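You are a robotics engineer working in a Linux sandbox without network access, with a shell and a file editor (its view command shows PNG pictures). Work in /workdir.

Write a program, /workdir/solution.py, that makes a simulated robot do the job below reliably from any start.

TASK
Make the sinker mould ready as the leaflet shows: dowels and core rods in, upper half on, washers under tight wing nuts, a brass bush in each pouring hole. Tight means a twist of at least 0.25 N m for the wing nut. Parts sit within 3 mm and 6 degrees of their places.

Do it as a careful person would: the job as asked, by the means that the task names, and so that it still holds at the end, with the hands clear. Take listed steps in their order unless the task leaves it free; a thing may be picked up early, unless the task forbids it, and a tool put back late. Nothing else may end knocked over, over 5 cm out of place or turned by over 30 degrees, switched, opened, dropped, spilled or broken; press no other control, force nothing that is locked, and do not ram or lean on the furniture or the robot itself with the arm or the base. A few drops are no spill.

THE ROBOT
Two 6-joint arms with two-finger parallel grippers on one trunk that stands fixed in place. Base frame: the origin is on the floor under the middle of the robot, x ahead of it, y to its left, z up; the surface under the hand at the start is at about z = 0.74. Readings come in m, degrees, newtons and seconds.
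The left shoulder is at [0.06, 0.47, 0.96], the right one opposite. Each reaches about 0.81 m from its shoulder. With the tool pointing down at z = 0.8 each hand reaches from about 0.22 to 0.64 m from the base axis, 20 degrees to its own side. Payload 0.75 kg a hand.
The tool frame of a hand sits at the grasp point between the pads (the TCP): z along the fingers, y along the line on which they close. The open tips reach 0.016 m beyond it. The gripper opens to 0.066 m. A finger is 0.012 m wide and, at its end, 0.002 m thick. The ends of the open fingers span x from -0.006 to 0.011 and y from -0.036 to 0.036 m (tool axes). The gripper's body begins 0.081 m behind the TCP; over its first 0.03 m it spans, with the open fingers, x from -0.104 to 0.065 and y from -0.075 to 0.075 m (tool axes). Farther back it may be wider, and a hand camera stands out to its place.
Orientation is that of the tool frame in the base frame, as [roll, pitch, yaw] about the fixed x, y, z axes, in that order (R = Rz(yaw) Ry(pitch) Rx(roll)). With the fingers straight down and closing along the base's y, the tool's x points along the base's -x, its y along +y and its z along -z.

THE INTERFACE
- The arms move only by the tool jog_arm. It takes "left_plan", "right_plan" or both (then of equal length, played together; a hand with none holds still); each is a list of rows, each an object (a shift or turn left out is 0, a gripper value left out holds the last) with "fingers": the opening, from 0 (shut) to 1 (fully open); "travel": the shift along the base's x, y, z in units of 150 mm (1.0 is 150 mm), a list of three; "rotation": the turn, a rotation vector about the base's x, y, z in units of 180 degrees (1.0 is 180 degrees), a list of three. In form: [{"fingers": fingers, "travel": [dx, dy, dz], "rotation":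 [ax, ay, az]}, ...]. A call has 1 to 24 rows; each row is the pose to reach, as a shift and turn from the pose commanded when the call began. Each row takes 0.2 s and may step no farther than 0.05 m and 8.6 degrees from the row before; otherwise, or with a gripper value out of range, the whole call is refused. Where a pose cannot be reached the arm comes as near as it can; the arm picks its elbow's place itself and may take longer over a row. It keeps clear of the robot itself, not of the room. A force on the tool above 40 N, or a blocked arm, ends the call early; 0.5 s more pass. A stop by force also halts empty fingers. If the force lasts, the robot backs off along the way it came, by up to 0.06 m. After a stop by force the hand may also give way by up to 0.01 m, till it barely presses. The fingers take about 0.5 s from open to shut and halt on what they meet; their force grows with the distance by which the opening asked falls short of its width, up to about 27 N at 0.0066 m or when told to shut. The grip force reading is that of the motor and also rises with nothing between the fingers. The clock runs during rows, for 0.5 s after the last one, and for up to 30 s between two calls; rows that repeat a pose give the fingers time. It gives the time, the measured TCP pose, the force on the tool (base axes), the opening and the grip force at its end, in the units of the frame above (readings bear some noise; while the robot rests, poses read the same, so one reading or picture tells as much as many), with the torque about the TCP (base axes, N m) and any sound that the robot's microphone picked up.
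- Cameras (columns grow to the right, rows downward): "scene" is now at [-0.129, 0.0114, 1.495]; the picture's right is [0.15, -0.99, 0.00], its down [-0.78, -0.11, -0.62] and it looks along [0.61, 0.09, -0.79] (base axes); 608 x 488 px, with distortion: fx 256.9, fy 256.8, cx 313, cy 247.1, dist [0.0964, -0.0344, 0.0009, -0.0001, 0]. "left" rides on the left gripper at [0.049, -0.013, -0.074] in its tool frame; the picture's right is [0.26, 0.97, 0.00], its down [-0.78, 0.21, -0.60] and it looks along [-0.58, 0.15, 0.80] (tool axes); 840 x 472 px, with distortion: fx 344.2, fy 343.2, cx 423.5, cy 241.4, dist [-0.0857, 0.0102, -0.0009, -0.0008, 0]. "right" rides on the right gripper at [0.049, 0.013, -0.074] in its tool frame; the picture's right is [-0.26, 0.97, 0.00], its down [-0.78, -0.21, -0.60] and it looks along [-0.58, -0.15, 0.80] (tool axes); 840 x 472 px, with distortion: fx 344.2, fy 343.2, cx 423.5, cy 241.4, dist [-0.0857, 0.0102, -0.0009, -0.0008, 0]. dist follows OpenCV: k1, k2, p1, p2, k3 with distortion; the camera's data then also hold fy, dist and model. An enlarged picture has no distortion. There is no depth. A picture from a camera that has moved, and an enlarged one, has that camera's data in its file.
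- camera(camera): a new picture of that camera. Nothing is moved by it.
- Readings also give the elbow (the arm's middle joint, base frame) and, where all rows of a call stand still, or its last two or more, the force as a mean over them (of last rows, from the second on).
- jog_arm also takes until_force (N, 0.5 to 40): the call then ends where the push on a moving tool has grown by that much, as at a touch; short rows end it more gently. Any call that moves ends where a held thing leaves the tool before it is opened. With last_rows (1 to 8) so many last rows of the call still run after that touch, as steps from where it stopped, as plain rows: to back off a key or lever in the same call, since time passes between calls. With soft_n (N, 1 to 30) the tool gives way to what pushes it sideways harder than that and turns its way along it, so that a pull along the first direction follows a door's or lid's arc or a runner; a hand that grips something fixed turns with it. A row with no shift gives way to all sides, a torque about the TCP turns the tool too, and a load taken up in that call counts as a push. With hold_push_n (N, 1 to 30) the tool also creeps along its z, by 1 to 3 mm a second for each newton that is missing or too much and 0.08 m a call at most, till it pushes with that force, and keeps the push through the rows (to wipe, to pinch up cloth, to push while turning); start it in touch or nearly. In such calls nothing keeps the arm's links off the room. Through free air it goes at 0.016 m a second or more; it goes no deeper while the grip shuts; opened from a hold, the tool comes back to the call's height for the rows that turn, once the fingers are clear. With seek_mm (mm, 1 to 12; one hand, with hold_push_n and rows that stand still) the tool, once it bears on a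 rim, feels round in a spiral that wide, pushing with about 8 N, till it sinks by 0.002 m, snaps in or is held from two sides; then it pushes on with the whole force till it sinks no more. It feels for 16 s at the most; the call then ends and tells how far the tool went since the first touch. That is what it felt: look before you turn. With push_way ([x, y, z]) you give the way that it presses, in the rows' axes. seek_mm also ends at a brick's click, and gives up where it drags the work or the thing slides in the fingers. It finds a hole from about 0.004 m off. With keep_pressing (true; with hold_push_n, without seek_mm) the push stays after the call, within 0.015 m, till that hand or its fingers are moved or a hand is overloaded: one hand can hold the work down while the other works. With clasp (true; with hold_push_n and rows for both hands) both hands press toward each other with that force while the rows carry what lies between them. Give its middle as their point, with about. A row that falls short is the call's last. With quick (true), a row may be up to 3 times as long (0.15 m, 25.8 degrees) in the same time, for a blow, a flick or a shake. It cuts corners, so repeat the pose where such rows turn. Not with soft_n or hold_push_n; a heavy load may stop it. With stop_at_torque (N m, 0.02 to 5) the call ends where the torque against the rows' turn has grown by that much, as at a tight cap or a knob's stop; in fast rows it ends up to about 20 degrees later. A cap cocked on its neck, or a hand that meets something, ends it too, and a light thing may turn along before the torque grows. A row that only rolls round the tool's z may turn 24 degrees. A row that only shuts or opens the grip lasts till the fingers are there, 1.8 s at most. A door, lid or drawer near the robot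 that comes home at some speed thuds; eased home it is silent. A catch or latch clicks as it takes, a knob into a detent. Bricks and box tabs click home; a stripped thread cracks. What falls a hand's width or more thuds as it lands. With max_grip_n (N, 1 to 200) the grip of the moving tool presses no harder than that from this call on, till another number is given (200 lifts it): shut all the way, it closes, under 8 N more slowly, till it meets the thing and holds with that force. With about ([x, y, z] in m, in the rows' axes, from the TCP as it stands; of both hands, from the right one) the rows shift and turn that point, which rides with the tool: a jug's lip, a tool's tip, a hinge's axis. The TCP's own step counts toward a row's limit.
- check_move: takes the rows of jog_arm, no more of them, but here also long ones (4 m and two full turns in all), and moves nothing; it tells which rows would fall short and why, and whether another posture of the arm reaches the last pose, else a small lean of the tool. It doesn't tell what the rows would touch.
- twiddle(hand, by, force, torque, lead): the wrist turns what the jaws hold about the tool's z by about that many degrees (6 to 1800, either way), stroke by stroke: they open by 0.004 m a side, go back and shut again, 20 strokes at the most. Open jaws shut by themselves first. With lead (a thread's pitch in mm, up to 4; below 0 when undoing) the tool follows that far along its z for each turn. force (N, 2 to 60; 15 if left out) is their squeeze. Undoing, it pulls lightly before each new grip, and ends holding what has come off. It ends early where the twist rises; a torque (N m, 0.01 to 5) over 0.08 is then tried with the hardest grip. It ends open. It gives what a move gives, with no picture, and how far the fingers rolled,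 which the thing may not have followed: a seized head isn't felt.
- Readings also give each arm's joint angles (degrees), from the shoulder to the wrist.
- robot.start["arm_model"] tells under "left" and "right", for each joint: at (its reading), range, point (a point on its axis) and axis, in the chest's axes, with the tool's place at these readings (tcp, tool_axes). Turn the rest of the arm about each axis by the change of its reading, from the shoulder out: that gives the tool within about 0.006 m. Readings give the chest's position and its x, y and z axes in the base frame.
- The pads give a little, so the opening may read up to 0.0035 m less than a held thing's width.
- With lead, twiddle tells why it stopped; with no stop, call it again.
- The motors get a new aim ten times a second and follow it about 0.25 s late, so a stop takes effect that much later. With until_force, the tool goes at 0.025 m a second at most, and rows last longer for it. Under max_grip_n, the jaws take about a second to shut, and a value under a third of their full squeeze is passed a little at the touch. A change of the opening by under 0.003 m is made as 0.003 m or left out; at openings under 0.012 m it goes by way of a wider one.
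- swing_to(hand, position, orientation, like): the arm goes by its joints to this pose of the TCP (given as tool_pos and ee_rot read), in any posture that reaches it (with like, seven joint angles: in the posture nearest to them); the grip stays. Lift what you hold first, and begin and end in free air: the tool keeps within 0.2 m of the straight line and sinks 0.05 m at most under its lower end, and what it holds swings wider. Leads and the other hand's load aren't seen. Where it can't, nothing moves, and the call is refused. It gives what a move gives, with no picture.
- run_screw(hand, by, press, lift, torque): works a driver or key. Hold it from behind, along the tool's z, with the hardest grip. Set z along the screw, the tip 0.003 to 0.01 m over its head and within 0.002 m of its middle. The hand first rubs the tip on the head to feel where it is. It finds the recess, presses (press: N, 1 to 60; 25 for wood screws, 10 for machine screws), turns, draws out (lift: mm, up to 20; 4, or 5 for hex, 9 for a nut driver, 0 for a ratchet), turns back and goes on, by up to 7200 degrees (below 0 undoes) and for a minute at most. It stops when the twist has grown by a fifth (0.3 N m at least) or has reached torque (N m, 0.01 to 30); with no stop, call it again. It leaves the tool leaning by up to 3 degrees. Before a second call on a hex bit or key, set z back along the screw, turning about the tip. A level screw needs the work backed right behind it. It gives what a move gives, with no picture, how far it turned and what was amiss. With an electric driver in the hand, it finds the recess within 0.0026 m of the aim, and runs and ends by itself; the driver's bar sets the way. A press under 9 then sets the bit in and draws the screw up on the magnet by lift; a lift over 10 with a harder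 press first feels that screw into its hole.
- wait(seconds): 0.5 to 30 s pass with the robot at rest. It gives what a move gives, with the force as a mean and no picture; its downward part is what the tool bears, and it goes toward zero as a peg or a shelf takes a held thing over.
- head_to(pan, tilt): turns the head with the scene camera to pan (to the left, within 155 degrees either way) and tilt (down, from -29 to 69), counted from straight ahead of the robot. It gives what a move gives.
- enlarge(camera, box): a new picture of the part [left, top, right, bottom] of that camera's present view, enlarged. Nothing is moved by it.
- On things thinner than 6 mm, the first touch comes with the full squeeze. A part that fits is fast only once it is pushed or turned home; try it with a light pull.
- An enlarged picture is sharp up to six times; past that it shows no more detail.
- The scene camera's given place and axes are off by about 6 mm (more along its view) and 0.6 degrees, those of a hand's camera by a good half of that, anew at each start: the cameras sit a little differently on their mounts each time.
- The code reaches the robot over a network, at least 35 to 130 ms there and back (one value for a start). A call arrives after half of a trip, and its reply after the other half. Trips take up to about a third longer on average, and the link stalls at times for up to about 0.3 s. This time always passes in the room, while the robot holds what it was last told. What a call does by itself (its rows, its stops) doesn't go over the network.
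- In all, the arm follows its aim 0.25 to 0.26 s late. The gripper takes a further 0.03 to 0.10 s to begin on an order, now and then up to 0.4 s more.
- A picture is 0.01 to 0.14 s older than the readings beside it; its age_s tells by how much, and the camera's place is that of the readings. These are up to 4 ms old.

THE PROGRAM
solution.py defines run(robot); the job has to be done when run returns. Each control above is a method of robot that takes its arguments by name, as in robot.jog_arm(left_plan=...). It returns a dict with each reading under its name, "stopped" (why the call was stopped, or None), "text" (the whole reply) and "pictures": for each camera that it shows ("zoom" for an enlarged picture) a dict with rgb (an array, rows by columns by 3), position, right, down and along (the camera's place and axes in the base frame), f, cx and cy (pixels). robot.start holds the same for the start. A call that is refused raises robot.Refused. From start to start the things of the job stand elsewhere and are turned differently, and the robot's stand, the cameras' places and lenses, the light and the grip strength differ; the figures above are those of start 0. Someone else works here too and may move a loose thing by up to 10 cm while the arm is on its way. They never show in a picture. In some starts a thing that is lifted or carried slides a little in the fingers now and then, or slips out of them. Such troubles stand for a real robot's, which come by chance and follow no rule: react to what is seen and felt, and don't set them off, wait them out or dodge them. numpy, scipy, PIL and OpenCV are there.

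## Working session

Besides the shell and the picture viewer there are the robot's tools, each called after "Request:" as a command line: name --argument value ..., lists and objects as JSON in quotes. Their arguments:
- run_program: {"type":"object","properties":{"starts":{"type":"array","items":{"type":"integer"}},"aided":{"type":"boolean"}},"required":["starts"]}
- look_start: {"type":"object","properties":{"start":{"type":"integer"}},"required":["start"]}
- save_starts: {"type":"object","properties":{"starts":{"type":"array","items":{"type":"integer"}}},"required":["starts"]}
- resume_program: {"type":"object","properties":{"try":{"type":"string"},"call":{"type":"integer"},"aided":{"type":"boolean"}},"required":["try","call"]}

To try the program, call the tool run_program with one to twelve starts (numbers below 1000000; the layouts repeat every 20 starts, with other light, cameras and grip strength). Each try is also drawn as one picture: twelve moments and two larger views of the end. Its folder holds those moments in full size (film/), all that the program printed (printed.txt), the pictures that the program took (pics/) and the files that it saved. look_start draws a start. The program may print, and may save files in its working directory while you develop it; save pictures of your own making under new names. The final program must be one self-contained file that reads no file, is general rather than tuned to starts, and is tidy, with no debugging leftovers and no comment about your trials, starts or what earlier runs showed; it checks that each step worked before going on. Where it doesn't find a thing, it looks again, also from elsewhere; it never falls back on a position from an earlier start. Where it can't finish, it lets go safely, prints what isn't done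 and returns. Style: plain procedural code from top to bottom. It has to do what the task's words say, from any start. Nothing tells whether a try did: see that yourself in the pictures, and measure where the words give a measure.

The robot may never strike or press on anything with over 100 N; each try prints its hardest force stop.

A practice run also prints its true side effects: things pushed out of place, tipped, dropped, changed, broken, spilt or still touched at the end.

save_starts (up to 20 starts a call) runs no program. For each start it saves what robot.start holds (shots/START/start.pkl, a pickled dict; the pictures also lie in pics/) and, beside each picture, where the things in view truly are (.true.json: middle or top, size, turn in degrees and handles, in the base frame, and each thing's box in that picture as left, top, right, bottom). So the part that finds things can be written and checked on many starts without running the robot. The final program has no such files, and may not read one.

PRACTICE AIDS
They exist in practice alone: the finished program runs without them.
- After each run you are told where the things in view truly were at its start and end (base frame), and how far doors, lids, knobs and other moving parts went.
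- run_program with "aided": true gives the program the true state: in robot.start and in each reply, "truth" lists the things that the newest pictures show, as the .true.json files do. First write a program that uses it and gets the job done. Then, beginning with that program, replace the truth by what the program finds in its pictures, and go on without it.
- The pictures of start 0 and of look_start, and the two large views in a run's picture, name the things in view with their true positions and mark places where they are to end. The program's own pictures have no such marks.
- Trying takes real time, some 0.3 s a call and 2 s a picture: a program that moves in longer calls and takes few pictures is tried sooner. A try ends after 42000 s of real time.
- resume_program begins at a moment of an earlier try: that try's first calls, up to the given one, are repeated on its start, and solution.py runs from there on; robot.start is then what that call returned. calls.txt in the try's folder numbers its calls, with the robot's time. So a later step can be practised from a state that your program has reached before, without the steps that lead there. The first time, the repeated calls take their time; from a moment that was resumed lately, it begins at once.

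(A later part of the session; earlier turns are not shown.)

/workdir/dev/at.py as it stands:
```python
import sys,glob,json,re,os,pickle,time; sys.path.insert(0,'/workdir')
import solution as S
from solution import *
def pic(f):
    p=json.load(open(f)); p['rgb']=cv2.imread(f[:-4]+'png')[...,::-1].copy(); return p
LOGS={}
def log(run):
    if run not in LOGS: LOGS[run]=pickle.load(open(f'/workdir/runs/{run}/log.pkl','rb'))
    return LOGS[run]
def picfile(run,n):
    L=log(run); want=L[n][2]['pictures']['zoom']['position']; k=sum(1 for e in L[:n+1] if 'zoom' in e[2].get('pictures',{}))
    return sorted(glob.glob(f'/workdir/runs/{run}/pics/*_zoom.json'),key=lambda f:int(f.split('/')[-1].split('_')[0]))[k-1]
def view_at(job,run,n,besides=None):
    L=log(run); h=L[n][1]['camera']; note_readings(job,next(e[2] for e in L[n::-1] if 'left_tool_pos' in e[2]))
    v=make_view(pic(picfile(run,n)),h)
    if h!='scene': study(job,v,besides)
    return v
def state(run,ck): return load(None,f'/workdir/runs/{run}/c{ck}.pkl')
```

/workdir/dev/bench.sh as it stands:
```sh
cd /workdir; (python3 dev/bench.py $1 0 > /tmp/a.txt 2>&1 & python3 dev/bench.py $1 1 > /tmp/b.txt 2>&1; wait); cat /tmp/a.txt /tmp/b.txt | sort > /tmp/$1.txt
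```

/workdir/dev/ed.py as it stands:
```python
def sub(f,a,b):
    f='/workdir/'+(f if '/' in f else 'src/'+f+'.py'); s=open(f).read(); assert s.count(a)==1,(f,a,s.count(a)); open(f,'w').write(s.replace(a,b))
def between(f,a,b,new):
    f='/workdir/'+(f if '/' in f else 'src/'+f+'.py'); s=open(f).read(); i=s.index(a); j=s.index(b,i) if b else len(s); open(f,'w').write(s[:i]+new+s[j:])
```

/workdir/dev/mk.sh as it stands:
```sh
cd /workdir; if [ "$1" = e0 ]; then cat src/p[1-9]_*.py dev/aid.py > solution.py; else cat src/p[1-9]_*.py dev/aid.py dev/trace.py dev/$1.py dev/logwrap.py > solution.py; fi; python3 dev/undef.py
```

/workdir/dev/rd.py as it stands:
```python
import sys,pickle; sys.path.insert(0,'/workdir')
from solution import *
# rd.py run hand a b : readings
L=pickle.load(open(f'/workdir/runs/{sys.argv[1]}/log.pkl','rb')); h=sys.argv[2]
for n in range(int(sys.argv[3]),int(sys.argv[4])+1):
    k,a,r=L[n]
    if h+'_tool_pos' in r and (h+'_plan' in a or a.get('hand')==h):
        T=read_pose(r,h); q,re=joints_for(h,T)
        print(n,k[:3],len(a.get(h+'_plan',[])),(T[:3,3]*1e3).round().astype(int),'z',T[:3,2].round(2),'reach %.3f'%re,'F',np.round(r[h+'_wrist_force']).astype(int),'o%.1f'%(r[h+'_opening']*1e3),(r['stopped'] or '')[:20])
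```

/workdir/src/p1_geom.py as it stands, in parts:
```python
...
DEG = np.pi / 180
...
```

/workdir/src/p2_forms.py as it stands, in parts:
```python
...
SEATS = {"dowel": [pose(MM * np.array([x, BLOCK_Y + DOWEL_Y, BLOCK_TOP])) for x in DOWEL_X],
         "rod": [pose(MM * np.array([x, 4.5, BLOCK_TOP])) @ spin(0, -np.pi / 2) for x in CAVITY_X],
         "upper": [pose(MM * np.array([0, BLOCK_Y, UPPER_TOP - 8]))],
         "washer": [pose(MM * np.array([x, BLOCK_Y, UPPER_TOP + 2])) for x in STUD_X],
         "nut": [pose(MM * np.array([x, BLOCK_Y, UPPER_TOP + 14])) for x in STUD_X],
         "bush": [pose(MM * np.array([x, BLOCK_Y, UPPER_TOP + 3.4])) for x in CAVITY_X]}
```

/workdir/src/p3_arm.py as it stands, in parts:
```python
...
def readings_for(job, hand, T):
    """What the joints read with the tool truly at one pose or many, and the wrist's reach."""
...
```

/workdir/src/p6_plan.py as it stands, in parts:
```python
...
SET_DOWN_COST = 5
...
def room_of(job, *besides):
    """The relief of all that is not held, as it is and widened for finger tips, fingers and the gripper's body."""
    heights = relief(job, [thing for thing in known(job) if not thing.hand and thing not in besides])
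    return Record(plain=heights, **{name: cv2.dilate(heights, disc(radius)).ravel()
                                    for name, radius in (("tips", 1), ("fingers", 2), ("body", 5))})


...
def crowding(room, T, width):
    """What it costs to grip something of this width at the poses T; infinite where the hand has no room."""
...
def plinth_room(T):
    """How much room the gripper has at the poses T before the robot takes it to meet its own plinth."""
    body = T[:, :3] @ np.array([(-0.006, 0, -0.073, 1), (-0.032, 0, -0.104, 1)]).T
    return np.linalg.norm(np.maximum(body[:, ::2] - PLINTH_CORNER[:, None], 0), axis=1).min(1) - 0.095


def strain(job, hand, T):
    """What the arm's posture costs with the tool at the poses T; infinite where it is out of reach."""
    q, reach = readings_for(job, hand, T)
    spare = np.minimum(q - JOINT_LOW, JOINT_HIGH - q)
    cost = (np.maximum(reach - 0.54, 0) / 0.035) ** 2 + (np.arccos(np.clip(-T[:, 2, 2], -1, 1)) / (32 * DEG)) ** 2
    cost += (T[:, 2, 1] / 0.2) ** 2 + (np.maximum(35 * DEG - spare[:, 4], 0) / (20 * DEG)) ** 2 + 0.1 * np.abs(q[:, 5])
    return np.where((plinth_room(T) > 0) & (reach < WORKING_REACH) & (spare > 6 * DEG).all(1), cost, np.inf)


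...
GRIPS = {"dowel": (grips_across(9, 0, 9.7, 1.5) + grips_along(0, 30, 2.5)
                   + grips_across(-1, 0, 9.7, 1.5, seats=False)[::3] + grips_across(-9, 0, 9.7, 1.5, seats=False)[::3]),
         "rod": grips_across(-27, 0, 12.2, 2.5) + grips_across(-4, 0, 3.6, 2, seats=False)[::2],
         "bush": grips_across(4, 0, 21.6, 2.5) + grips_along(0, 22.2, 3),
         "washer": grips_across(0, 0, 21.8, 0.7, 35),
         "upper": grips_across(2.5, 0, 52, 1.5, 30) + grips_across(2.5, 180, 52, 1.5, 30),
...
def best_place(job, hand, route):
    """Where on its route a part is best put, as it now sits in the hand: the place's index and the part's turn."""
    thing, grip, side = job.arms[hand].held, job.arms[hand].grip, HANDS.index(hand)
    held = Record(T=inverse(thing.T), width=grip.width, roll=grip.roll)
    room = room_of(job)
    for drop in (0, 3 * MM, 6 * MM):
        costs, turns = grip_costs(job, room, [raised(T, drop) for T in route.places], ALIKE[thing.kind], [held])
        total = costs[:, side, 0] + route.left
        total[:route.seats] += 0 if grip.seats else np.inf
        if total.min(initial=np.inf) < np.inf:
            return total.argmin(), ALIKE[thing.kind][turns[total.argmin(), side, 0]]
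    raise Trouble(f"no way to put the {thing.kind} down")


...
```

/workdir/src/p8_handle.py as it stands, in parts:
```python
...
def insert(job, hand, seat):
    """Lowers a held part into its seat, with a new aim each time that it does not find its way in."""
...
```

```bash
cd /workdir && bash dev/mk.sh e0; cat > /tmp/t2.py <<'E'
import sys; sys.path.insert(0,'/workdir/dev')
from at import *
job=state('037_start122',525); th=job.things[10]
seat=job.base.T@SEATS['upper'][0]; room=room_of(job,th)
for g in range(17,26):
    T=(seat@GRIPS['upper'][g].T)[None]
    q,r=readings_for(job,'right',T)
    print(g,T[0,:3,2].round(2),r.round(3),(q/DEG).round(),strain(job,'right',T).round(1),crowding(room,T,.052).round(1),plinth_room(T).round(3))
E
python3 /tmp/t2.py; python3 dev/rd.py 037_start122 right 530 537 | cut -c1-110
```

```text
17 [ 0.   -0.17 -0.98] [0.65] [[ 66.  76.  12.  -4. 101. 152.]] [inf] [0.2] [0.07]
18 [ 0.   -0.09 -1.  ] [0.64] [[ 65.  75.  12.  -1.  96. 152.]] [inf] [0.] [0.07]
19 [-0. -0. -1.] [0.62] [[ 64.  75.  12.   1.  92. 152.]] [inf] [0.] [0.07]
20 [-0.    0.09 -1.  ] [0.6] [[ 64.  70.  22.   3.  82. 151.]] [inf] [0.] [0.07]
21 [-0.    0.17 -0.98] [0.59] [[ 63.  61.  40.   6.  68. 149.]] [2.1] [0.2] [0.07]
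22 [-0.    0.26 -0.97] [0.57] [[ 62.  56.  51.   9.  59. 146.]] [1.2] [0.6] [0.07]
23 [-0.    0.34 -0.94] [0.56] [[ 61.  53.  59.  13.  50. 142.]] [0.8] [0.9] [0.07]
24 [-0.    0.42 -0.91] [0.54] [[ 60.  50.  66.  19.  42. 137.]] [0.9] [1.2] [0.07]
25 [-0.    0.5  -0.87] [0.53] [[ 59.  48.  71.  26.  36. 129.]] [1.3] [1.6] [0.07]
530 jog 1 [ 482 -432  780] z [-0.16  0.01 -0.99] reach 0.455 F [1 0 3] o61.8 
531 swi 0 [ 482 -432  775] z [-0.14  0.02 -0.99] reach 0.451 F [ 7  1 -1] o61.8 
532 swi 0 [ 482 -432  772] z [-0.13  0.02 -0.99] reach 0.448 F [ 8  1 -1] o61.8 
533 swi 0 [ 482 -433  768] z [-0.11  0.02 -0.99] reach 0.446 F [8 1 0] o61.8 
534 swi 0 [ 482 -433  765] z [-0.1   0.02 -1.  ] reach 0.443 F [9 0 0] o61.8 
535 jog 1 [ 482 -433  765] z [-0.1   0.02 -1.  ] reach 0.442 F [1 0 0] o51.9 
536 jog 9 [ 482 -432  808] z [-0.16  0.01 -0.99] reach 0.457 F [ -2  -1 -12] o51.9 
```

```bash
cd /workdir && python3 - <<'E'
import sys; sys.path.insert(0,'dev')
from ed import *
sub('p6_plan','''    cost = (np.maximum(reach - 0.54, 0) / 0.035) ** 2 + (np.arccos(np.clip(-T[:, 2, 2], -1, 1)) / (32 * DEG)) ** 2
    cost += (T[:, 2, 1] / 0.2) ** 2 + (np.maximum(35 * DEG - spare[:, 4], 0) / (20 * DEG)) ** 2 + 0.1 * np.abs(q[:, 5])
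''','''    cost = (np.maximum(reach - 0.54, 0) / 0.035) ** 2 + (np.maximum(reach - 0.574, 0) / 0.01) ** 2
    cost += (np.arccos(np.clip(-T[:, 2, 2], -1, 1)) / (32 * DEG)) ** 2 + (T[:, 2, 1] / 0.2) ** 2
    cost += (np.maximum(35 * DEG - spare[:, 4], 0) / (20 * DEG)) ** 2 + 0.1 * np.abs(q[:, 5])
''')
sub('p6_plan','total[:route.seats] += 0 if grip.seats else np.inf','total[:route.seats] += -SET_DOWN_COST / 2 if grip.seats else np.inf')
E
bash dev/mk.sh e0; cp /tmp/dowel.txt /tmp/dowel_old.txt; time bash dev/bench.sh dowel; for f in /tmp/dowel_old.txt /tmp/dowel.txt; do grep -c " ok " $f; wc -l < $f; grep -v " ok " $f | head; done; cat dev/mocks.sh
```

```text
31
32
100/k0 dowel NONE
31
32
100/k0 dowel NONE
cd /workdir/dev; (python3 mock.py 0 3 1 22 24 25 26 27 28 9 2>&1 | cut -c1-330 > /tmp/m1 & python3 mock.py 10 11 32 33 34 15 36 37 18 39 2>&1 | cut -c1-330 > /tmp/m2; wait); cat /tmp/m1 /tmp/m2 | grep -v "mould is ready" | sed -E 's/ cpu [0-9]+ sim [0-9]+//; s/([a-z][lr])[0-9]+\([0-9]+\/([0-9]+)\)/\1\2/g'
real	0m45.245s
user	1m4.034s
sys	0m2.987s
```

```bash
cd /workdir && cp -r src src_bak41 && timeout 570 bash dev/mocks.sh | cut -c1-260
```

```text
the nut does not catch
the nut does not catch
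the nut does not catch
the nut does not catch
Not in place: 2 nut, 5 bush
0 [338.   8.] 68 D dr0 dr2 rl1 rl1 rl1 rl1 rl2 ur0 wr1 wr5 nr31 nr0 nr2 nr1 nr2
the nut does not catch
the nut does not catch
the nut does not catch
the nut does not catch
Not in place: 2 nut, 5 bush
3 [382.  44.] -90 D D dr4 dr12 dl5 rl0 rl0 rl0 rl1 rl6 rl1 ur2 wr1 wr8 wl1 nr31 nl0 nl0 nl1 nl2
the nut does not catch
the nut does not catch
the nut does not catch
the nut does not catch
Not in place: 2 nut, 5 bush
1 [436.  37.] 67 D D D D D D D D dr0 dr5 rl1 rl1 rl1 rl12 rl1 rl13 rl2 ur2 wr1 wr7 wl1 nr32 nl1 nl0 nl1 nl2
the nut does not catch
the nut does not catch
the nut does not catch
the nut does not catch
Not in place: 2 nut, 5 bush
22 [344.  86.] 90 D D D dr0 dr4 rl1 rl1 rl1 rl1 rl5 rl0 ur7 ur1 wr1 wr8 wl2 nr31 nl1 nl0 nl1 nl1
the nut does not catch
the nut does not catch
the nut does not catch
the nut does not catch
Not in place: 2 nut, 5 bush
24 [381.  12.] 92 rl0 D D D D dr0 dr13 dr5 rl0 rl1 rl1 rl2 rl12 rl4 ur1 wr1 wr5 nr32 nl0 nl0 nl1 nl1
the nut does not catch
the nut does not catch
the nut does not catch
the nut does not catch
Not in place: 2 nut, 5 bush
25 [387.  54.] 89 D D dr0 dr3 rl0 rl1 rl1 rl1 rl3 ur2 wr1 wr10 nr31 nl0 nl0 nl1 nl0
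the nut does not catch
the nut does not catch
the nut does not catch
the nut does not catch
Not in place: 2 nut, 5 bush
26 [412.  29.] 47 D D dr0 dr5 rl1 rl1 rl1 rl1 rl2 ur2 wr1 wr6 wl1 nr1 nr0 nr0 nr1
the nut does not catch
the nut does not catch
the nut does not catch
the nut does not catch
Not in place: 2 nut, 5 bush
27 [416.  22.] 43 D D D dr0 dr5 rl1 rl1 rl1 rl2 rl7 rl1 ur3 wr1 wr7 wl1 nr32 nr1 nr0 nr1 nr2
the nut does not catch
the nut does not catch
the nut does not catch
the nut does not catch
Not in place: 2 nut, 5 bush
28 [351. -12.] -118 D dr0 dr2 rl0 rl0 rl1 rl1 rl3 ur0 wr1 wr4 nr31 nr0 nr0 nr1 nr1
the nut does not catch
the nut does not catch
the nut does not catch
the nut does not catch
Not in place: 2 nut, 5 bush
9 [321.  52.] 104 D D D D dr0 dr1 rl0 rl1 rl1 rl1 rl1 ur1 wr1 wr5 nr36 nr0 nr0 nr1 nr1
the nut does not catch
the nut does not catch
the nut does not catch
the nut does not catch
Not in place: 2 nut, 5 bush
10 [347.  -5.] 89 D D D D dr0 dr1 rl1 rl1 rl1 rl1 rl5 ur0 wr1 wr4 nr31 nr0 nr0 nr1 nr2
the nut does not catch
the nut does not catch
the nut does not catch
the nut does not catch
Not in place: 2 nut, 5 bush
11 [343.  -7.] -90 rl0 D D dr0 dr2 rl0 rl0 rl0 rl2 Sr rl3 ur0 wr1 wr4 nr31 nr0 nr0 nr1 nr1
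the nut does not catch
the nut does not catch
the nut does not catch
the nut does not catch
Not in place: 2 nut, 5 bush
32 [413.  -4.] 48 D D D dr0 dr3 rl1 rl1 rl1 rl2 rl4 ur1 wr1 wr7 wl1 nr32 nr0 nr0 nr1 nr2
the nut does not catch
the nut does not catch
the nut does not catch
the nut does not catch
Not in place: 2 nut, 5 bush
33 [343.   7.] -90 D D D D dr0 dr2 rl0 rl0 rl0 rl1 rl2 ur0 wr1 wr5 nr31 nr0 nr0 nr1 nr1
the nut does not catch
the nut does not catch
the nut does not catch
the nut does not catch
Not in place: 2 nut, 5 bush
34 [395. -20.] 63 D D dr0 dr1 rl1 rl1 rl1 rl2 rl4 ur0 wr1 wr5 nr32 nr0 nr0 nr1 nr1
the nut does not catch
the nut does not catch
the nut does not catch
the nut does not catch
Not in place: 2 nut, 5 bush
15 [305.  33.] 93 D D dr0 dr1 rl1 rl1 rl1 rl1 rl2 ur0 wr1 wr5 nr31 nr0 nr0 nr1 nr2
the nut does not catch
the nut does not catch
the nut does not catch
the nut does not catch
Not in place: 2 nut, 5 bush
36 [383.  17.] -90 D D D dr0 dr8 rl0 rl0 rl0 rl1 rl5 ur1 wr1 wr7 wl1 nr31 nl0 nl0 nl0 nl1
the nut does not catch
the nut does not catch
the nut does not catch
the nut does not catch
Not in place: 2 nut, 5 bush
37 [292.  18.] 89 D D D D dr0 dr1 rl0 rl1 rl1 rl1 rl7 ur0 wr1 wr3 nr32 nr0 nr0 nr1 nr2
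the nut does not catch
the nut does not catch
the nut does not catch
the nut does not catch
Not in place: 2 nut, 5 bush
18 [356. -16.] -126 D D dr5 dr5 rl0 rl0 rl3 rl6 rl1 rl7 ur10 ur0 wr1 wr4 nr31 nr0 nr0 nr1 nr2
the nut does not catch
the nut does not catch
the nut does not catch
the nut does not catch
Not in place: 2 nut, 5 bush
39 [323.  -3.] 79 D D D D dr0 dr1 rl1 rl1 rl1 rl1 rl2 ur0 wr1 wr4 nr32 nr0 nr0 nr1 nr1
```

```bash
cd /workdir && grep -n "S\.[a-z_]* *=" dev/mock.py | head -5 | cut -c1-150; sed -i '0,/^S\.[a-z_]* *=/s//S.has_caught=lambda *a: True\n&/' dev/mock.py; grep -c has_caught dev/mock.py; bash dev/mk.sh e6
```

```text
23:S.calibrate=lambda job:None; S.look=lambda *a,**k:True; S.glance=S.look; S.discover=S.chart_clutter=lambda *a:None; S.survey=lambda job:[park(job,h
26:S.grip_pose=grip_pose
27:dr=S.drag; S.yielding=lambda h,q,l,p=None: yielding(h,q,l)
30:S.drag=drag
36:S.pick_up=pick_up
1
```

Request:
run_program --starts '[120,121,126,127,128,129,130,131,132,133,134,135]' --aided true

```text
start 120: the program ran to its end; ended at 1587 s after 1118 calls; force stops 3, the hardest at 48 N; side effects: none; picture: runs/041_start120/film.png
truly, at the start (base frame, m): sinker mould base middle [0.445, 0.026, 0.77], turned 43.0 degrees; core rod middle [0.491, 0.478, 0.746], turned 18.0 degrees; brass sprue bush middle [0.304, 0.347, 0.751], turned -91.0 degrees; core rod middle [0.394, 0.361, 0.758], turned -90.0 degrees; brass sprue bush middle [0.355, 0.472, 0.751], turned -179.0 degrees; core rod middle [0.394, 0.315, 0.758], turned -90.0 degrees; brass sprue bush middle [0.505, 0.315, 0.765], turned -90.0 degrees; core rod middle [0.394, 0.269, 0.758], turned -90.0 degrees; brass sprue bush middle [0.382, 0.416, 0.763],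 turned -97.0 degrees; core rod middle [0.394, 0.223, 0.758], turned -90.0 degrees; brass sprue bush middle [0.318, 0.294, 0.751], turned -61.0 degrees; upper mould half middle [0.505, -0.275, 0.76], turned -90.0 degrees; steel dowel middle [0.32, -0.318, 0.755], turned 95.0 degrees; thick washer middle [0.375, -0.185, 0.761], turned -90.0 degrees; steel dowel middle [0.455, -0.308, 0.767], turned 59.0 degrees; thick washer middle [0.375, -0.245, 0.761], turned -90.0 degrees
truly, at the end (base frame, m): sinker mould base middle [0.327, 0.024, 0.77], turned 75.0 degrees; core rod middle [0.305, -0.04, 0.772], turned -15.0 degrees; brass sprue bush middle [0.3, -0.003, 0.791], turned -100.0 degrees; core rod middle [0.314, -0.007, 0.772], turned 75.0 degrees; brass sprue bush middle [0.292, -0.036, 0.791], turned -35.0 degrees; core rod middle [0.333, 0.058, 0.772], turned 75.0 degrees; brass sprue bush middle [0.318, 0.063, 0.791], turned -127.0 degrees; core rod middle [0.323, 0.026, 0.772], turned 75.0 degrees; brass sprue bush middle [0.31, 0.03, 0.791], turned -161.0 degrees; core rod middle [0.341, 0.091, 0.772], turned 75.0 degrees; brass sprue bush middle [0.327, 0.095, 0.791], turned -116.0 degrees; upper mould half middle [0.309, 0.03, 0.78], turned 75.0 degrees; steel dowel middle [0.318, 0.119, 0.772], turned -60.0 degrees; thick washer middle [0.337, 0.132, 0.79], turned 142.0 degrees; steel dowel middle [0.272, -0.053, 0.772], turned 156.0 degrees; thick washer middle [0.282, -0.074, 0.79], turned -49.0 degrees

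start 121: the program ran to its end; ended at 1551 s after 1156 calls; force stops 10, the hardest at 40 N; side effects: none; picture: runs/041_start121/film.png
truly, at the start (base frame, m): sinker mould base middle [0.5, 0.012, 0.77], turned -12.0 degrees; core rod middle [0.503, 0.426, 0.758], turned -115.0 degrees; brass sprue bush middle [0.575, 0.472, 0.751], turned 2.0 degrees; core rod middle [0.676, 0.424, 0.751], turned -55.0 degrees; brass sprue bush middle [0.478, 0.357, 0.763], turned 145.0 degrees; core rod middle [0.494, 0.315, 0.758], turned -90.0 degrees; brass sprue bush middle [0.605, 0.315, 0.765], turned -90.0 degrees; core rod middle [0.494, 0.269, 0.758], turned -90.0 degrees; brass sprue bush middle [0.408, 0.445, 0.751], turned -88.0 degrees; core rod middle [0.423, 0.209, 0.746], turned -5.0 degrees; brass sprue bush middle [0.585, 0.163, 0.751], turned -179.0 degrees; upper mould half middle [0.561, -0.241, 0.76], turned -80.0 degrees; steel dowel middle [0.678, -0.318, 0.755], turned 129.0 degrees; thick washer middle [0.418, -0.174, 0.761], turned -80.0 degrees; steel dowel middle [0.461, -0.227, 0.767], turned -68.0 degrees; thick washer middle [0.428, -0.233, 0.761], turned -80.0 degrees
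truly, at the end (base frame, m): sinker mould base middle [0.444, -0.042, 0.769], turned 6.0 degrees; core rod middle [0.376, -0.044, 0.77], turned 6.0 degrees; brass sprue bush middle [0.575, 0.472, 0.751], turned 2.0 degrees; core rod middle [0.477, -0.033, 0.771], turned 6.0 degrees; brass sprue bush middle [0.478, 0.355, 0.763], turned 145.0 degrees; core rod middle [0.41, -0.041, 0.771], turned 6.0 degrees; brass sprue bush middle [0.606, 0.312, 0.765], turned -90.0 degrees; core rod middle [0.444, -0.038, 0.771], turned 6.0 degrees; brass sprue bush middle [0.408, 0.445, 0.751], turned -88.0 degrees; core rod middle [0.511, -0.029, 0.772], turned 6.0 degrees; brass sprue bush middle [0.585, 0.163, 0.751], turned -179.0 degrees; upper mould half middle [0.443, -0.024, 0.779], turned 7.0 degrees; thick washer middle [0.336, -0.036, 0.788], turned -64.0 degrees; steel dowel middle [0.352, -0.019, 0.77], turned 128.0 degrees; thick washer middle [0.547, -0.013, 0.79], turned 104.0 degrees; wing nut middle [0.518, -0.327, 0.759], turned -6.0 degrees

start 126: the program ran to its end; ended at 1780 s after 1232 calls; force stops 10, the hardest at 40 N; side effects: none; picture: runs/041_start126/film.png
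truly, at the start (base frame, m): sinker mould base middle [0.483, 0.085, 0.77], turned 17.0 degrees; core rod middle [0.513, 0.533, 0.75], turned -16.0 degrees; brass sprue bush middle [0.531, 0.451, 0.763], turned 167.0 degrees; core rod middle [0.444, 0.411, 0.758], turned -90.0 degrees; brass sprue bush middle [0.515, 0.271, 0.763], turned 27.0 degrees; core rod middle [0.444, 0.365, 0.758], turned -90.0 degrees; brass sprue bush middle [0.555, 0.365, 0.765], turned -90.0 degrees; core rod middle [0.444, 0.319, 0.758], turned -90.0 degrees; brass sprue bush middle [0.616, 0.483, 0.751], turned -79.0 degrees; core rod middle [0.388, 0.259, 0.764], turned -53.0 degrees; brass sprue bush middle [0.352, 0.454, 0.751], turned 83.0 degrees; upper mould half middle [0.555, -0.225, 0.76], turned -90.0 degrees; steel dowel middle [0.366, -0.281, 0.755], turned -79.0 degrees; thick washer middle [0.425, -0.135, 0.761], turned -90.0 degrees; steel dowel middle [0.422, -0.329, 0.767], turned -3.0 degrees; thick washer middle [0.425, -0.195, 0.761], turned -90.0 degrees
truly, at the end (base frame, m): sinker mould base middle [0.426, 0.031, 0.77], turned 42.0 degrees; core rod middle [0.474, 0.08, 0.772], turned 42.0 degrees; brass sprue bush middle [0.364, 0.001, 0.791], turned 58.0 degrees; core rod middle [0.372, -0.01, 0.772], turned 42.0 degrees; brass sprue bush middle [0.465, 0.091, 0.791], turned 38.0 degrees; core rod middle [0.398, 0.012, 0.772], turned 41.0 degrees; brass sprue bush middle [0.415, 0.046, 0.791], turned -125.0 degrees; core rod middle [0.448, 0.057, 0.772], turned 42.0 degrees; brass sprue bush middle [0.389, 0.023, 0.791], turned 169.0 degrees; core rod middle [0.423, 0.035, 0.772], turned 42.0 degrees; brass sprue bush middle [0.44, 0.069, 0.791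], turned 125.0 degrees; upper mould half middle [0.414, 0.046, 0.78], turned 42.0 degrees; steel dowel middle [0.47, 0.116, 0.772], turned 15.0 degrees; thick washer middle [0.335, -0.026, 0.79], turned -141.0 degrees; thick washer middle [0.493, 0.116, 0.79], turned -104.0 degrees; wing nut middle [0.335, -0.026, 0.803], turned -159.0 degrees

start 127: the program ran to its end; ended at 1539 s after 1187 calls; force stops 2, the hardest at 40 N; side effects: none; picture: runs/041_start127/film.png
truly, at the start (base frame, m): sinker mould base middle [0.508, 0.013, 0.77], turned 12.0 degrees; core rod middle [0.444, 0.457, 0.758], turned -90.0 degrees; brass sprue bush middle [0.461, 0.415, 0.763], turned -159.0 degrees; core rod middle [0.36, 0.388, 0.746], turned 18.0 degrees; brass sprue bush middle [0.598, 0.459, 0.763], turned -165.0 degrees; core rod middle [0.444, 0.365, 0.758], turned -90.0 degrees; brass sprue bush middle [0.555, 0.365, 0.765], turned -90.0 degrees; core rod middle [0.444, 0.319, 0.758], turned -90.0 degrees; brass sprue bush middle [0.555, 0.319, 0.765], turned -90.0 degrees; core rod middle [0.389, 0.196, 0.751], turned -179.0 degrees; brass sprue bush middle [0.555, 0.273, 0.765], turned -90.0 degrees; upper mould half middle [0.555, -0.225, 0.76], turned -90.0 degrees; steel dowel middle [0.358, -0.307, 0.755], turned 67.0 degrees; thick washer middle [0.425, -0.135, 0.761], turned -90.0 degrees; steel dowel middle [0.445, -0.241, 0.767], turned 33.0 degrees; thick washer middle [0.425, -0.195, 0.761], turned -90.0 degrees
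truly, at the end (base frame, m): sinker mould base middle [0.425, 0.038, 0.77], turned 41.0 degrees; core rod middle [0.474, 0.085, 0.772], turned 41.0 degrees; brass sprue bush middle [0.362, 0.006, 0.791], turned 41.0 degrees; core rod middle [0.372, -0.004, 0.772], turned 42.0 degrees; brass sprue bush middle [0.464, 0.095, 0.791], turned -174.0 degrees; core rod middle [0.423, 0.041, 0.772], turned 41.0 degrees; brass sprue bush middle [0.388, 0.028, 0.791], turned -69.0 degrees; core rod middle [0.449, 0.063, 0.772], turned 41.0 degrees; brass sprue bush middle [0.413, 0.05, 0.791], turned -127.0 degrees; core rod middle [0.397, 0.018, 0.772], turned 42.0 degrees; brass sprue bush middle [0.439, 0.073, 0.791], turned -50.0 degrees; upper mould half middle [0.413, 0.051, 0.78], turned 41.0 degrees; steel dowel middle [0.47, 0.121, 0.772], turned -76.0 degrees; thick washer middle [0.493, 0.121, 0.79], turned -61.0 degrees; steel dowel middle [0.337, 0.004, 0.772], turned 69.0 degrees; thick washer middle [0.334, -0.018, 0.79], turned -69.0 degrees

start 128: the program did not end by itself; ended at 156 s after 103 calls; force stops 0; side effects: none; picture: runs/041_start128/film.png
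truly, at the start (base frame, m): sinker mould base middle [0.384, -0.027, 0.77], turned -130.0 degrees; core rod middle [0.394, 0.357, 0.758], turned -90.0 degrees; brass sprue bush middle [0.317, 0.318, 0.751], turned 134.0 degrees; core rod middle [0.394, 0.311, 0.758], turned -90.0 degrees; brass sprue bush middle [0.505, 0.311, 0.765], turned -90.0 degrees; core rod middle [0.394, 0.265, 0.758], turned -90.0 degrees; brass sprue bush middle [0.505, 0.265, 0.765], turned -90.0 degrees; core rod middle [0.394, 0.219, 0.758], turned -90.0 degrees; brass sprue bush middle [0.469, 0.215, 0.763], turned 93.0 degrees; core rod middle [0.449, 0.418, 0.751], turned 48.0 degrees; brass sprue bush middle [0.466, 0.306, 0.763], turned 82.0 degrees; upper mould half middle [0.505, -0.325, 0.76], turned -90.0 degrees; steel dowel middle [0.405, -0.42, 0.767], turned 70.0 degrees; thick washer middle [0.375, -0.235, 0.761], turned -90.0 degrees; steel dowel middle [0.303, -0.311, 0.755], turned -137.0 degrees; thick washer middle [0.375, -0.295, 0.761], turned -90.0 degrees
truly, at the end (base frame, m): sinker mould base middle [0.343, -0.013, 0.77], turned -120.0 degrees; core rod middle [0.394, 0.357, 0.758], turned -90.0 degrees; brass sprue bush middle [0.317, 0.318, 0.751], turned 134.0 degrees; core rod middle [0.394, 0.311, 0.758], turned -90.0 degrees; brass sprue bush middle [0.505, 0.311, 0.765], turned -90.0 degrees; core rod middle [0.394, 0.265, 0.758], turned -90.0 degrees; brass sprue bush middle [0.505, 0.265, 0.765], turned -90.0 degrees; core rod middle [0.394, 0.219, 0.758], turned -90.0 degrees; brass sprue bush middle [0.469, 0.215, 0.763], turned 93.0 degrees; core rod middle [0.449, 0.418, 0.751], turned 48.0 degrees; brass sprue bush middle [0.466,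 0.306, 0.763], turned 82.0 degrees; upper mould half middle [0.505, -0.325, 0.76], turned -90.0 degrees; steel dowel middle [0.405, -0.42, 0.767], turned 70.0 degrees; thick washer middle [0.375, -0.235, 0.761], turned -90.0 degrees; steel dowel middle [0.303, -0.311, 0.755], turned -137.0 degrees; thick washer middle [0.375, -0.295, 0.761], turned -90.0 degrees

start 129: the program ran to its end; ended at 1916 s after 1299 calls; force stops 1, the hardest at 40 N; side effects: none; picture: runs/041_start129/film.png
truly, at the start (base frame, m): sinker mould base middle [0.431, 0.075, 0.77], turned 160.0 degrees; core rod middle [0.356, 0.469, 0.758], turned 117.0 degrees; brass sprue bush middle [0.426, 0.415, 0.768], turned 100.0 degrees; core rod middle [0.437, 0.28, 0.758], turned 91.0 degrees; brass sprue bush middle [0.472, 0.433, 0.763], turned -48.0 degrees; core rod middle [0.393, 0.363, 0.758], turned -88.0 degrees; brass sprue bush middle [0.503, 0.368, 0.765], turned -88.0 degrees; core rod middle [0.395, 0.317, 0.758], turned -88.0 degrees; brass sprue bush middle [0.532, 0.471, 0.763], turned 78.0 degrees; core rod middle [0.448, 0.51, 0.746], turned 3.0 degrees; brass sprue bush middle [0.358, 0.272, 0.763], turned 6.0 degrees; upper mould half middle [0.505, -0.225, 0.76], turned -90.0 degrees; steel dowel middle [0.343, -0.327, 0.767], turned -174.0 degrees; thick washer middle [0.375, -0.135, 0.761], turned -90.0 degrees; steel dowel middle [0.41, -0.291, 0.767], turned 27.0 degrees; thick washer middle [0.375, -0.195, 0.761], turned -90.0 degrees
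truly, at the end (base frame, m): sinker mould base middle [0.336, 0.051, 0.77], turned 107.0 degrees; core rod middle [0.322, 0.082, 0.772], turned 107.0 degrees; brass sprue bush middle [0.298, 0.111, 0.791], turned 46.0 degrees; core rod middle [0.312, 0.115, 0.772], turned 107.0 degrees; brass sprue bush middle [0.308, 0.078, 0.791], turned -104.0 degrees; core rod middle [0.331, 0.049, 0.772], turned 107.0 degrees; brass sprue bush middle [0.317, 0.046, 0.791], turned -133.0 degrees; core rod middle [0.341, 0.017, 0.772], turned 107.0 degrees; brass sprue bush middle [0.327, 0.014, 0.791], turned 15.0 degrees; core rod middle [0.352, -0.015, 0.772], turned -163.0 degrees; brass sprue bush middle [0.337, -0.019, 0.791], turned -178.0 degrees; upper mould half middle [0.318, 0.046, 0.78], turned 107.0 degrees; steel dowel middle [0.279, 0.127, 0.772], turned 143.0 degrees; thick washer middle [0.288, 0.146, 0.79], turned 165.0 degrees; steel dowel middle [0.33, -0.044, 0.772], turned -10.0 degrees; thick washer middle [0.349, -0.056, 0.79], turned -74.0 degrees

start 130: the program ran to its end; ended at 1933 s after 1335 calls; force stops 4, the hardest at 49 N; side effects: none; picture: runs/041_start130/film.png
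truly, at the start (base frame, m): sinker mould base middle [0.442, -0.041, 0.77], turned 161.0 degrees; core rod middle [0.478, 0.313, 0.758], turned -72.0 degrees; brass sprue bush middle [0.563, 0.426, 0.751], turned 180.0 degrees; core rod middle [0.597, 0.357, 0.758], turned 176.0 degrees; brass sprue bush middle [0.474, 0.426, 0.751], turned -180.0 degrees; core rod middle [0.444, 0.265, 0.758], turned -90.0 degrees; brass sprue bush middle [0.555, 0.265, 0.765], turned -90.0 degrees; core rod middle [0.444, 0.219, 0.758], turned -90.0 degrees; brass sprue bush middle [0.555, 0.219, 0.765], turned -90.0 degrees; core rod middle [0.415, 0.146, 0.758], turned -155.0 degrees; brass sprue bush middle [0.555, 0.173, 0.765], turned -90.0 degrees; upper mould half middle [0.56, -0.314, 0.76], turned -91.0 degrees; steel dowel middle [0.508, -0.339, 0.767], turned -138.0 degrees; thick washer middle [0.433, -0.22, 0.761], turned -91.0 degrees; steel dowel middle [0.393, -0.378, 0.767], turned -150.0 degrees; thick washer middle [0.431, -0.28, 0.761], turned -91.0 degrees
truly, at the end (base frame, m): sinker mould base middle [0.379, -0.016, 0.77], turned 82.0 degrees; core rod middle [0.38, 0.019, 0.772], turned 82.0 degrees; brass sprue bush middle [0.352, -0.08, 0.791], turned -5.0 degrees; core rod middle [0.375, -0.015, 0.772], turned 82.0 degrees; brass sprue bush middle [0.357, -0.046, 0.791], turned 17.0 degrees; core rod middle [0.371, -0.049, 0.772], turned 82.0 degrees; brass sprue bush middle [0.371, 0.054, 0.791], turned -129.0 degrees; core rod middle [0.366, -0.083, 0.772], turned 82.0 degrees; brass sprue bush middle [0.367, 0.021, 0.791], turned -139.0 degrees; core rod middle [0.384, 0.052, 0.772], turned 82.0 degrees; brass sprue bush middle [0.362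, -0.013, 0.791], turned -120.0 degrees; upper mould half middle [0.362, -0.013, 0.78], turned 82.0 degrees; steel dowel middle [0.359, 0.077, 0.772], turned -173.0 degrees; thick washer middle [0.377, 0.092, 0.79], turned 178.0 degrees; steel dowel middle [0.334, -0.1, 0.772], turned -71.0 degrees; thick washer middle [0.346, -0.118, 0.79], turned -61.0 degrees

start 131: the program ran to its end; ended at 1540 s after 1148 calls; force stops 0; side effects: none; picture: runs/041_start131/film.png
truly, at the start (base frame, m): sinker mould base middle [0.527, -0.035, 0.77], turned -88.0 degrees; core rod middle [0.408, 0.397, 0.758], turned -46.0 degrees; brass sprue bush middle [0.591, 0.378, 0.763], turned 5.0 degrees; core rod middle [0.445, 0.327, 0.758], turned -93.0 degrees; brass sprue bush middle [0.522, 0.438, 0.751], turned -14.0 degrees; core rod middle [0.444, 0.265, 0.758], turned -90.0 degrees; brass sprue bush middle [0.555, 0.265, 0.765], turned -90.0 degrees; core rod middle [0.444, 0.219, 0.758], turned -90.0 degrees; brass sprue bush middle [0.517, 0.209, 0.763], turned 95.0 degrees; core rod middle [0.353, 0.125, 0.751], turned 122.0 degrees; brass sprue bush middle [0.562, 0.126, 0.754], turned 158.0 degrees; upper mould half middle [0.555, -0.325, 0.76], turned -90.0 degrees; steel dowel middle [0.437, -0.358, 0.767], turned -168.0 degrees; thick washer middle [0.425, -0.235, 0.761], turned -90.0 degrees; steel dowel middle [0.497, -0.272, 0.767], turned -49.0 degrees; thick washer middle [0.425, -0.295, 0.761], turned -90.0 degrees
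truly, at the end (base frame, m): sinker mould base middle [0.369, -0.009, 0.77], turned -99.0 degrees; core rod middle [0.364, -0.077, 0.772], turned -99.0 degrees; brass sprue bush middle [0.381, -0.046, 0.791], turned -32.0 degrees; core rod middle [0.384, 0.058, 0.772], turned -98.0 degrees; brass sprue bush middle [0.391, 0.021, 0.791], turned -32.0 degrees; core rod middle [0.379, 0.024, 0.772], turned -99.0 degrees; brass sprue bush middle [0.396, 0.056, 0.791], turned -120.0 degrees; core rod middle [0.374, -0.01, 0.772], turned -99.0 degrees; brass sprue bush middle [0.377, -0.079, 0.791], turned 162.0 degrees; core rod middle [0.367, -0.043, 0.772], turned -99.0 degrees; brass sprue bush middle [0.386, -0.012, 0.791], turned 166.0 degrees; upper mould half middle [0.386, -0.012, 0.78], turned -98.0 degrees; steel dowel middle [0.414, 0.074, 0.772], turned 163.0 degrees; thick washer middle [0.402, 0.093, 0.79], turned -158.0 degrees; steel dowel middle [0.387, -0.102, 0.772], turned -26.0 degrees; thick washer middle [0.37, -0.117, 0.79], turned -59.0 degrees

start 132: the program ran to its end; ended at 1001 s after 873 calls; force stops 0; side effects: none; picture: runs/041_start132/film.png
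truly, at the start (base frame, m): sinker mould base middle [0.449, -0.074, 0.77], turned -10.0 degrees; core rod middle [0.455, 0.39, 0.758], turned -37.0 degrees; brass sprue bush middle [0.562, 0.138, 0.763], turned -175.0 degrees; core rod middle [0.355, 0.382, 0.746], turned 152.0 degrees; brass sprue bush middle [0.63, 0.365, 0.751], turned -89.0 degrees; core rod middle [0.444, 0.265, 0.758], turned -90.0 degrees; brass sprue bush middle [0.555, 0.265, 0.765], turned -90.0 degrees; core rod middle [0.444, 0.219, 0.758], turned -90.0 degrees; brass sprue bush middle [0.423, 0.302, 0.763], turned 148.0 degrees; core rod middle [0.444, 0.173, 0.758], turned -90.0 degrees; brass sprue bush middle [0.529, 0.175, 0.763], turned -172.0 degrees; upper mould half middle [0.561, -0.326, 0.76], turned -90.0 degrees; steel dowel middle [0.416, -0.408, 0.767], turned -28.0 degrees; thick washer middle [0.431, -0.235, 0.761], turned -90.0 degrees; steel dowel middle [0.366, -0.346, 0.755], turned -84.0 degrees; thick washer middle [0.431, -0.295, 0.761], turned -90.0 degrees
truly, at the end (base frame, m): sinker mould base middle [0.401, -0.012, 0.77], turned 47.0 degrees; core rod middle [0.351, -0.058, 0.772], turned 48.0 degrees; brass sprue bush middle [0.562, 0.138, 0.763], turned -175.0 degrees; core rod middle [0.355, 0.382, 0.746], turned 152.0 degrees; brass sprue bush middle [0.63, 0.365, 0.751], turned -89.0 degrees; core rod middle [0.444, 0.265, 0.758], turned -90.0 degrees; brass sprue bush middle [0.555, 0.265, 0.765], turned -90.0 degrees; core rod middle [0.374, -0.033, 0.772], turned 48.0 degrees; brass sprue bush middle [0.423, 0.302, 0.763], turned 148.0 degrees; core rod middle [0.398, -0.007, 0.775], turned 48.0 degrees; brass sprue bush middle [0.529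, 0.175, 0.763], turned -172.0 degrees; upper mould half middle [0.561, -0.326, 0.76], turned -90.0 degrees; steel dowel middle [0.316, -0.055, 0.772], turned 47.0 degrees; thick washer middle [0.431, -0.235, 0.761], turned -90.0 degrees; thick washer middle [0.431, -0.295, 0.761], turned -90.0 degrees; wing nut middle [0.354, -0.409, 0.748], turned -45.0 degrees

start 133: the program ran to its end; ended at 175 s after 109 calls; force stops 0; side effects: mould base is still touched; picture: runs/041_start133/film.png
truly, at the start (base frame, m): sinker mould base middle [0.488, -0.031, 0.77], turned -35.0 degrees; core rod middle [0.45, 0.36, 0.758], turned -88.0 degrees; brass sprue bush middle [0.482, 0.444, 0.751], turned -21.0 degrees; core rod middle [0.452, 0.314, 0.758], turned -88.0 degrees; brass sprue bush middle [0.634, 0.393, 0.751], turned 91.0 degrees; core rod middle [0.453, 0.268, 0.758], turned -88.0 degrees; brass sprue bush middle [0.564, 0.272, 0.765], turned -88.0 degrees; core rod middle [0.455, 0.222, 0.758], turned -88.0 degrees; brass sprue bush middle [0.565, 0.226, 0.765], turned -88.0 degrees; core rod middle [0.418, 0.177, 0.758], turned -65.0 degrees; brass sprue bush middle [0.523, 0.192, 0.763], turned 168.0 degrees; upper mould half middle [0.555, -0.325, 0.76], turned -90.0 degrees; steel dowel middle [0.474, -0.421, 0.767], turned -73.0 degrees; thick washer middle [0.425, -0.235, 0.761], turned -90.0 degrees; steel dowel middle [0.355, -0.39, 0.755], turned -4.0 degrees; thick washer middle [0.425, -0.295, 0.761], turned -90.0 degrees
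truly, at the end (base frame, m): sinker mould base middle [0.386, -0.026, 0.77], turned -57.0 degrees; core rod middle [0.452, 0.314, 0.758], turned -88.0 degrees; brass sprue bush middle [0.634, 0.393, 0.751], turned 91.0 degrees; core rod middle [0.453, 0.268, 0.758], turned -88.0 degrees; brass sprue bush middle [0.564, 0.272, 0.765], turned -88.0 degrees; core rod middle [0.455, 0.222, 0.758], turned -88.0 degrees; brass sprue bush middle [0.565, 0.226, 0.765], turned -88.0 degrees; core rod middle [0.418, 0.177, 0.758], turned -65.0 degrees; brass sprue bush middle [0.523, 0.192, 0.763], turned 168.0 degrees; upper mould half middle [0.555, -0.325, 0.76], turned -90.0 degrees; steel dowel middle [0.474, -0.421, 0.767], turned -73.0 degrees; thick washer middle [0.425, -0.235, 0.761], turned -90.0 degrees; steel dowel middle [0.355, -0.39, 0.755], turned -4.0 degrees; thick washer middle [0.425, -0.295, 0.761], turned -90.0 degrees; wing nut middle [0.383, -0.298, 0.76], turned -77.0 degrees; wing nut middle [0.336, -0.342, 0.748], turned 170.0 degrees

start 134: the program ran to its end; ended at 1505 s after 1062 calls; force stops 0; side effects: none; picture: runs/041_start134/film.png
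truly, at the start (base frame, m): sinker mould base middle [0.463, -0.018, 0.77], turned 86.0 degrees; core rod middle [0.413, 0.368, 0.758], turned -139.0 degrees; brass sprue bush middle [0.517, 0.323, 0.763], turned 58.0 degrees; core rod middle [0.523, 0.43, 0.751], turned -7.0 degrees; brass sprue bush middle [0.368, 0.128, 0.751], turned 143.0 degrees; core rod middle [0.444, 0.265, 0.758], turned -90.0 degrees; brass sprue bush middle [0.555, 0.265, 0.765], turned -90.0 degrees; core rod middle [0.444, 0.219, 0.758], turned -90.0 degrees; brass sprue bush middle [0.555, 0.219, 0.765], turned -90.0 degrees; core rod middle [0.444, 0.173, 0.758], turned -90.0 degrees; brass sprue bush middle [0.593, 0.42, 0.751], turned 0.0 degrees; upper mould half middle [0.555, -0.325, 0.76], turned -90.0 degrees; steel dowel middle [0.496, -0.314, 0.767], turned -9.0 degrees; thick washer middle [0.425, -0.235, 0.761], turned -90.0 degrees; steel dowel middle [0.474, -0.417, 0.767], turned 94.0 degrees; thick washer middle [0.425, -0.295, 0.761], turned -90.0 degrees
truly, at the end (base frame, m): sinker mould base middle [0.391, -0.012, 0.77], turned 59.0 degrees; core rod middle [0.37, -0.039, 0.772], turned 59.0 degrees; brass sprue bush middle [0.41, 0.057, 0.791], turned -53.0 degrees; core rod middle [0.353, -0.068, 0.772], turned 60.0 degrees; brass sprue bush middle [0.376, -0.002, 0.791], turned 93.0 degrees; core rod middle [0.422, 0.049, 0.772], turned 60.0 degrees; brass sprue bush middle [0.393, 0.026, 0.791], turned -123.0 degrees; core rod middle [0.405, 0.019, 0.772], turned 60.0 degrees; brass sprue bush middle [0.358, -0.031, 0.791], turned -120.0 degrees; core rod middle [0.389, -0.01, 0.772], turned 60.0 degrees; brass sprue bush middle [0.342, -0.062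, 0.791], turned -137.0 degrees; upper mould half middle [0.376, -0.003, 0.78], turned 60.0 degrees; steel dowel middle [0.317, -0.072, 0.772], turned 61.0 degrees; thick washer middle [0.429, 0.088, 0.79], turned -131.0 degrees; steel dowel middle [0.408, 0.081, 0.772], turned -46.0 degrees; thick washer middle [0.322, -0.095, 0.79], turned -53.0 degrees

start 135: the program ran to its end; ended at 1358 s after 1021 calls; force stops 0; side effects: none; picture: runs/041_start135/film.png
truly, at the start (base frame, m): sinker mould base middle [0.398, 0.07, 0.77], turned 95.0 degrees; core rod middle [0.366, 0.441, 0.758], turned -163.0 degrees; brass sprue bush middle [0.462, 0.439, 0.763], turned 139.0 degrees; core rod middle [0.477, 0.533, 0.751], turned -5.0 degrees; brass sprue bush middle [0.573, 0.482, 0.751], turned 88.0 degrees; core rod middle [0.389, 0.37, 0.758], turned -91.0 degrees; brass sprue bush middle [0.499, 0.369, 0.765], turned -91.0 degrees; core rod middle [0.388, 0.324, 0.758], turned -91.0 degrees; brass sprue bush middle [0.412, 0.416, 0.763], turned -3.0 degrees; core rod middle [0.388, 0.278, 0.758], turned -91.0 degrees; brass sprue bush middle [0.411, 0.453, 0.763], turned -179.0 degrees; upper mould half middle [0.501, -0.226, 0.76], turned -87.0 degrees; steel dowel middle [0.347, -0.311, 0.767], turned -63.0 degrees; thick washer middle [0.367, -0.142, 0.761], turned -87.0 degrees; steel dowel middle [0.444, -0.19, 0.767], turned 66.0 degrees; thick washer middle [0.37, -0.202, 0.761], turned -87.0 degrees
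truly, at the end (base frame, m): sinker mould base middle [0.302, 0.045, 0.77], turned 95.0 degrees; core rod middle [0.294, 0.078, 0.772], turned 95.0 degrees; brass sprue bush middle [0.284, 0.042, 0.791], turned 85.0 degrees; core rod middle [0.291, 0.111, 0.772], turned 95.0 degrees; brass sprue bush middle [0.29, -0.026, 0.791], turned -17.0 degrees; core rod middle [0.297, 0.044, 0.772], turned 95.0 degrees; brass sprue bush middle [0.281, 0.076, 0.791], turned -138.0 degrees; core rod middle [0.303, -0.024, 0.772], turned 95.0 degrees; brass sprue bush middle [0.287, 0.009, 0.791], turned -8.0 degrees; core rod middle [0.301, 0.01, 0.772], turned 95.0 degrees; brass sprue bush middle [0.278, 0.11, 0.791], turned 127.0 degrees; upper mould half middle [0.284, 0.043, 0.78], turned 95.0 degrees; steel dowel middle [0.277, -0.047, 0.772], turned 141.0 degrees; thick washer middle [0.293, -0.063, 0.79], turned -74.0 degrees; wing nut middle [0.275, 0.149, 0.803], turned -105.0 degrees; wing nut middle [0.294, -0.063, 0.803], turned 179.0 degrees
```

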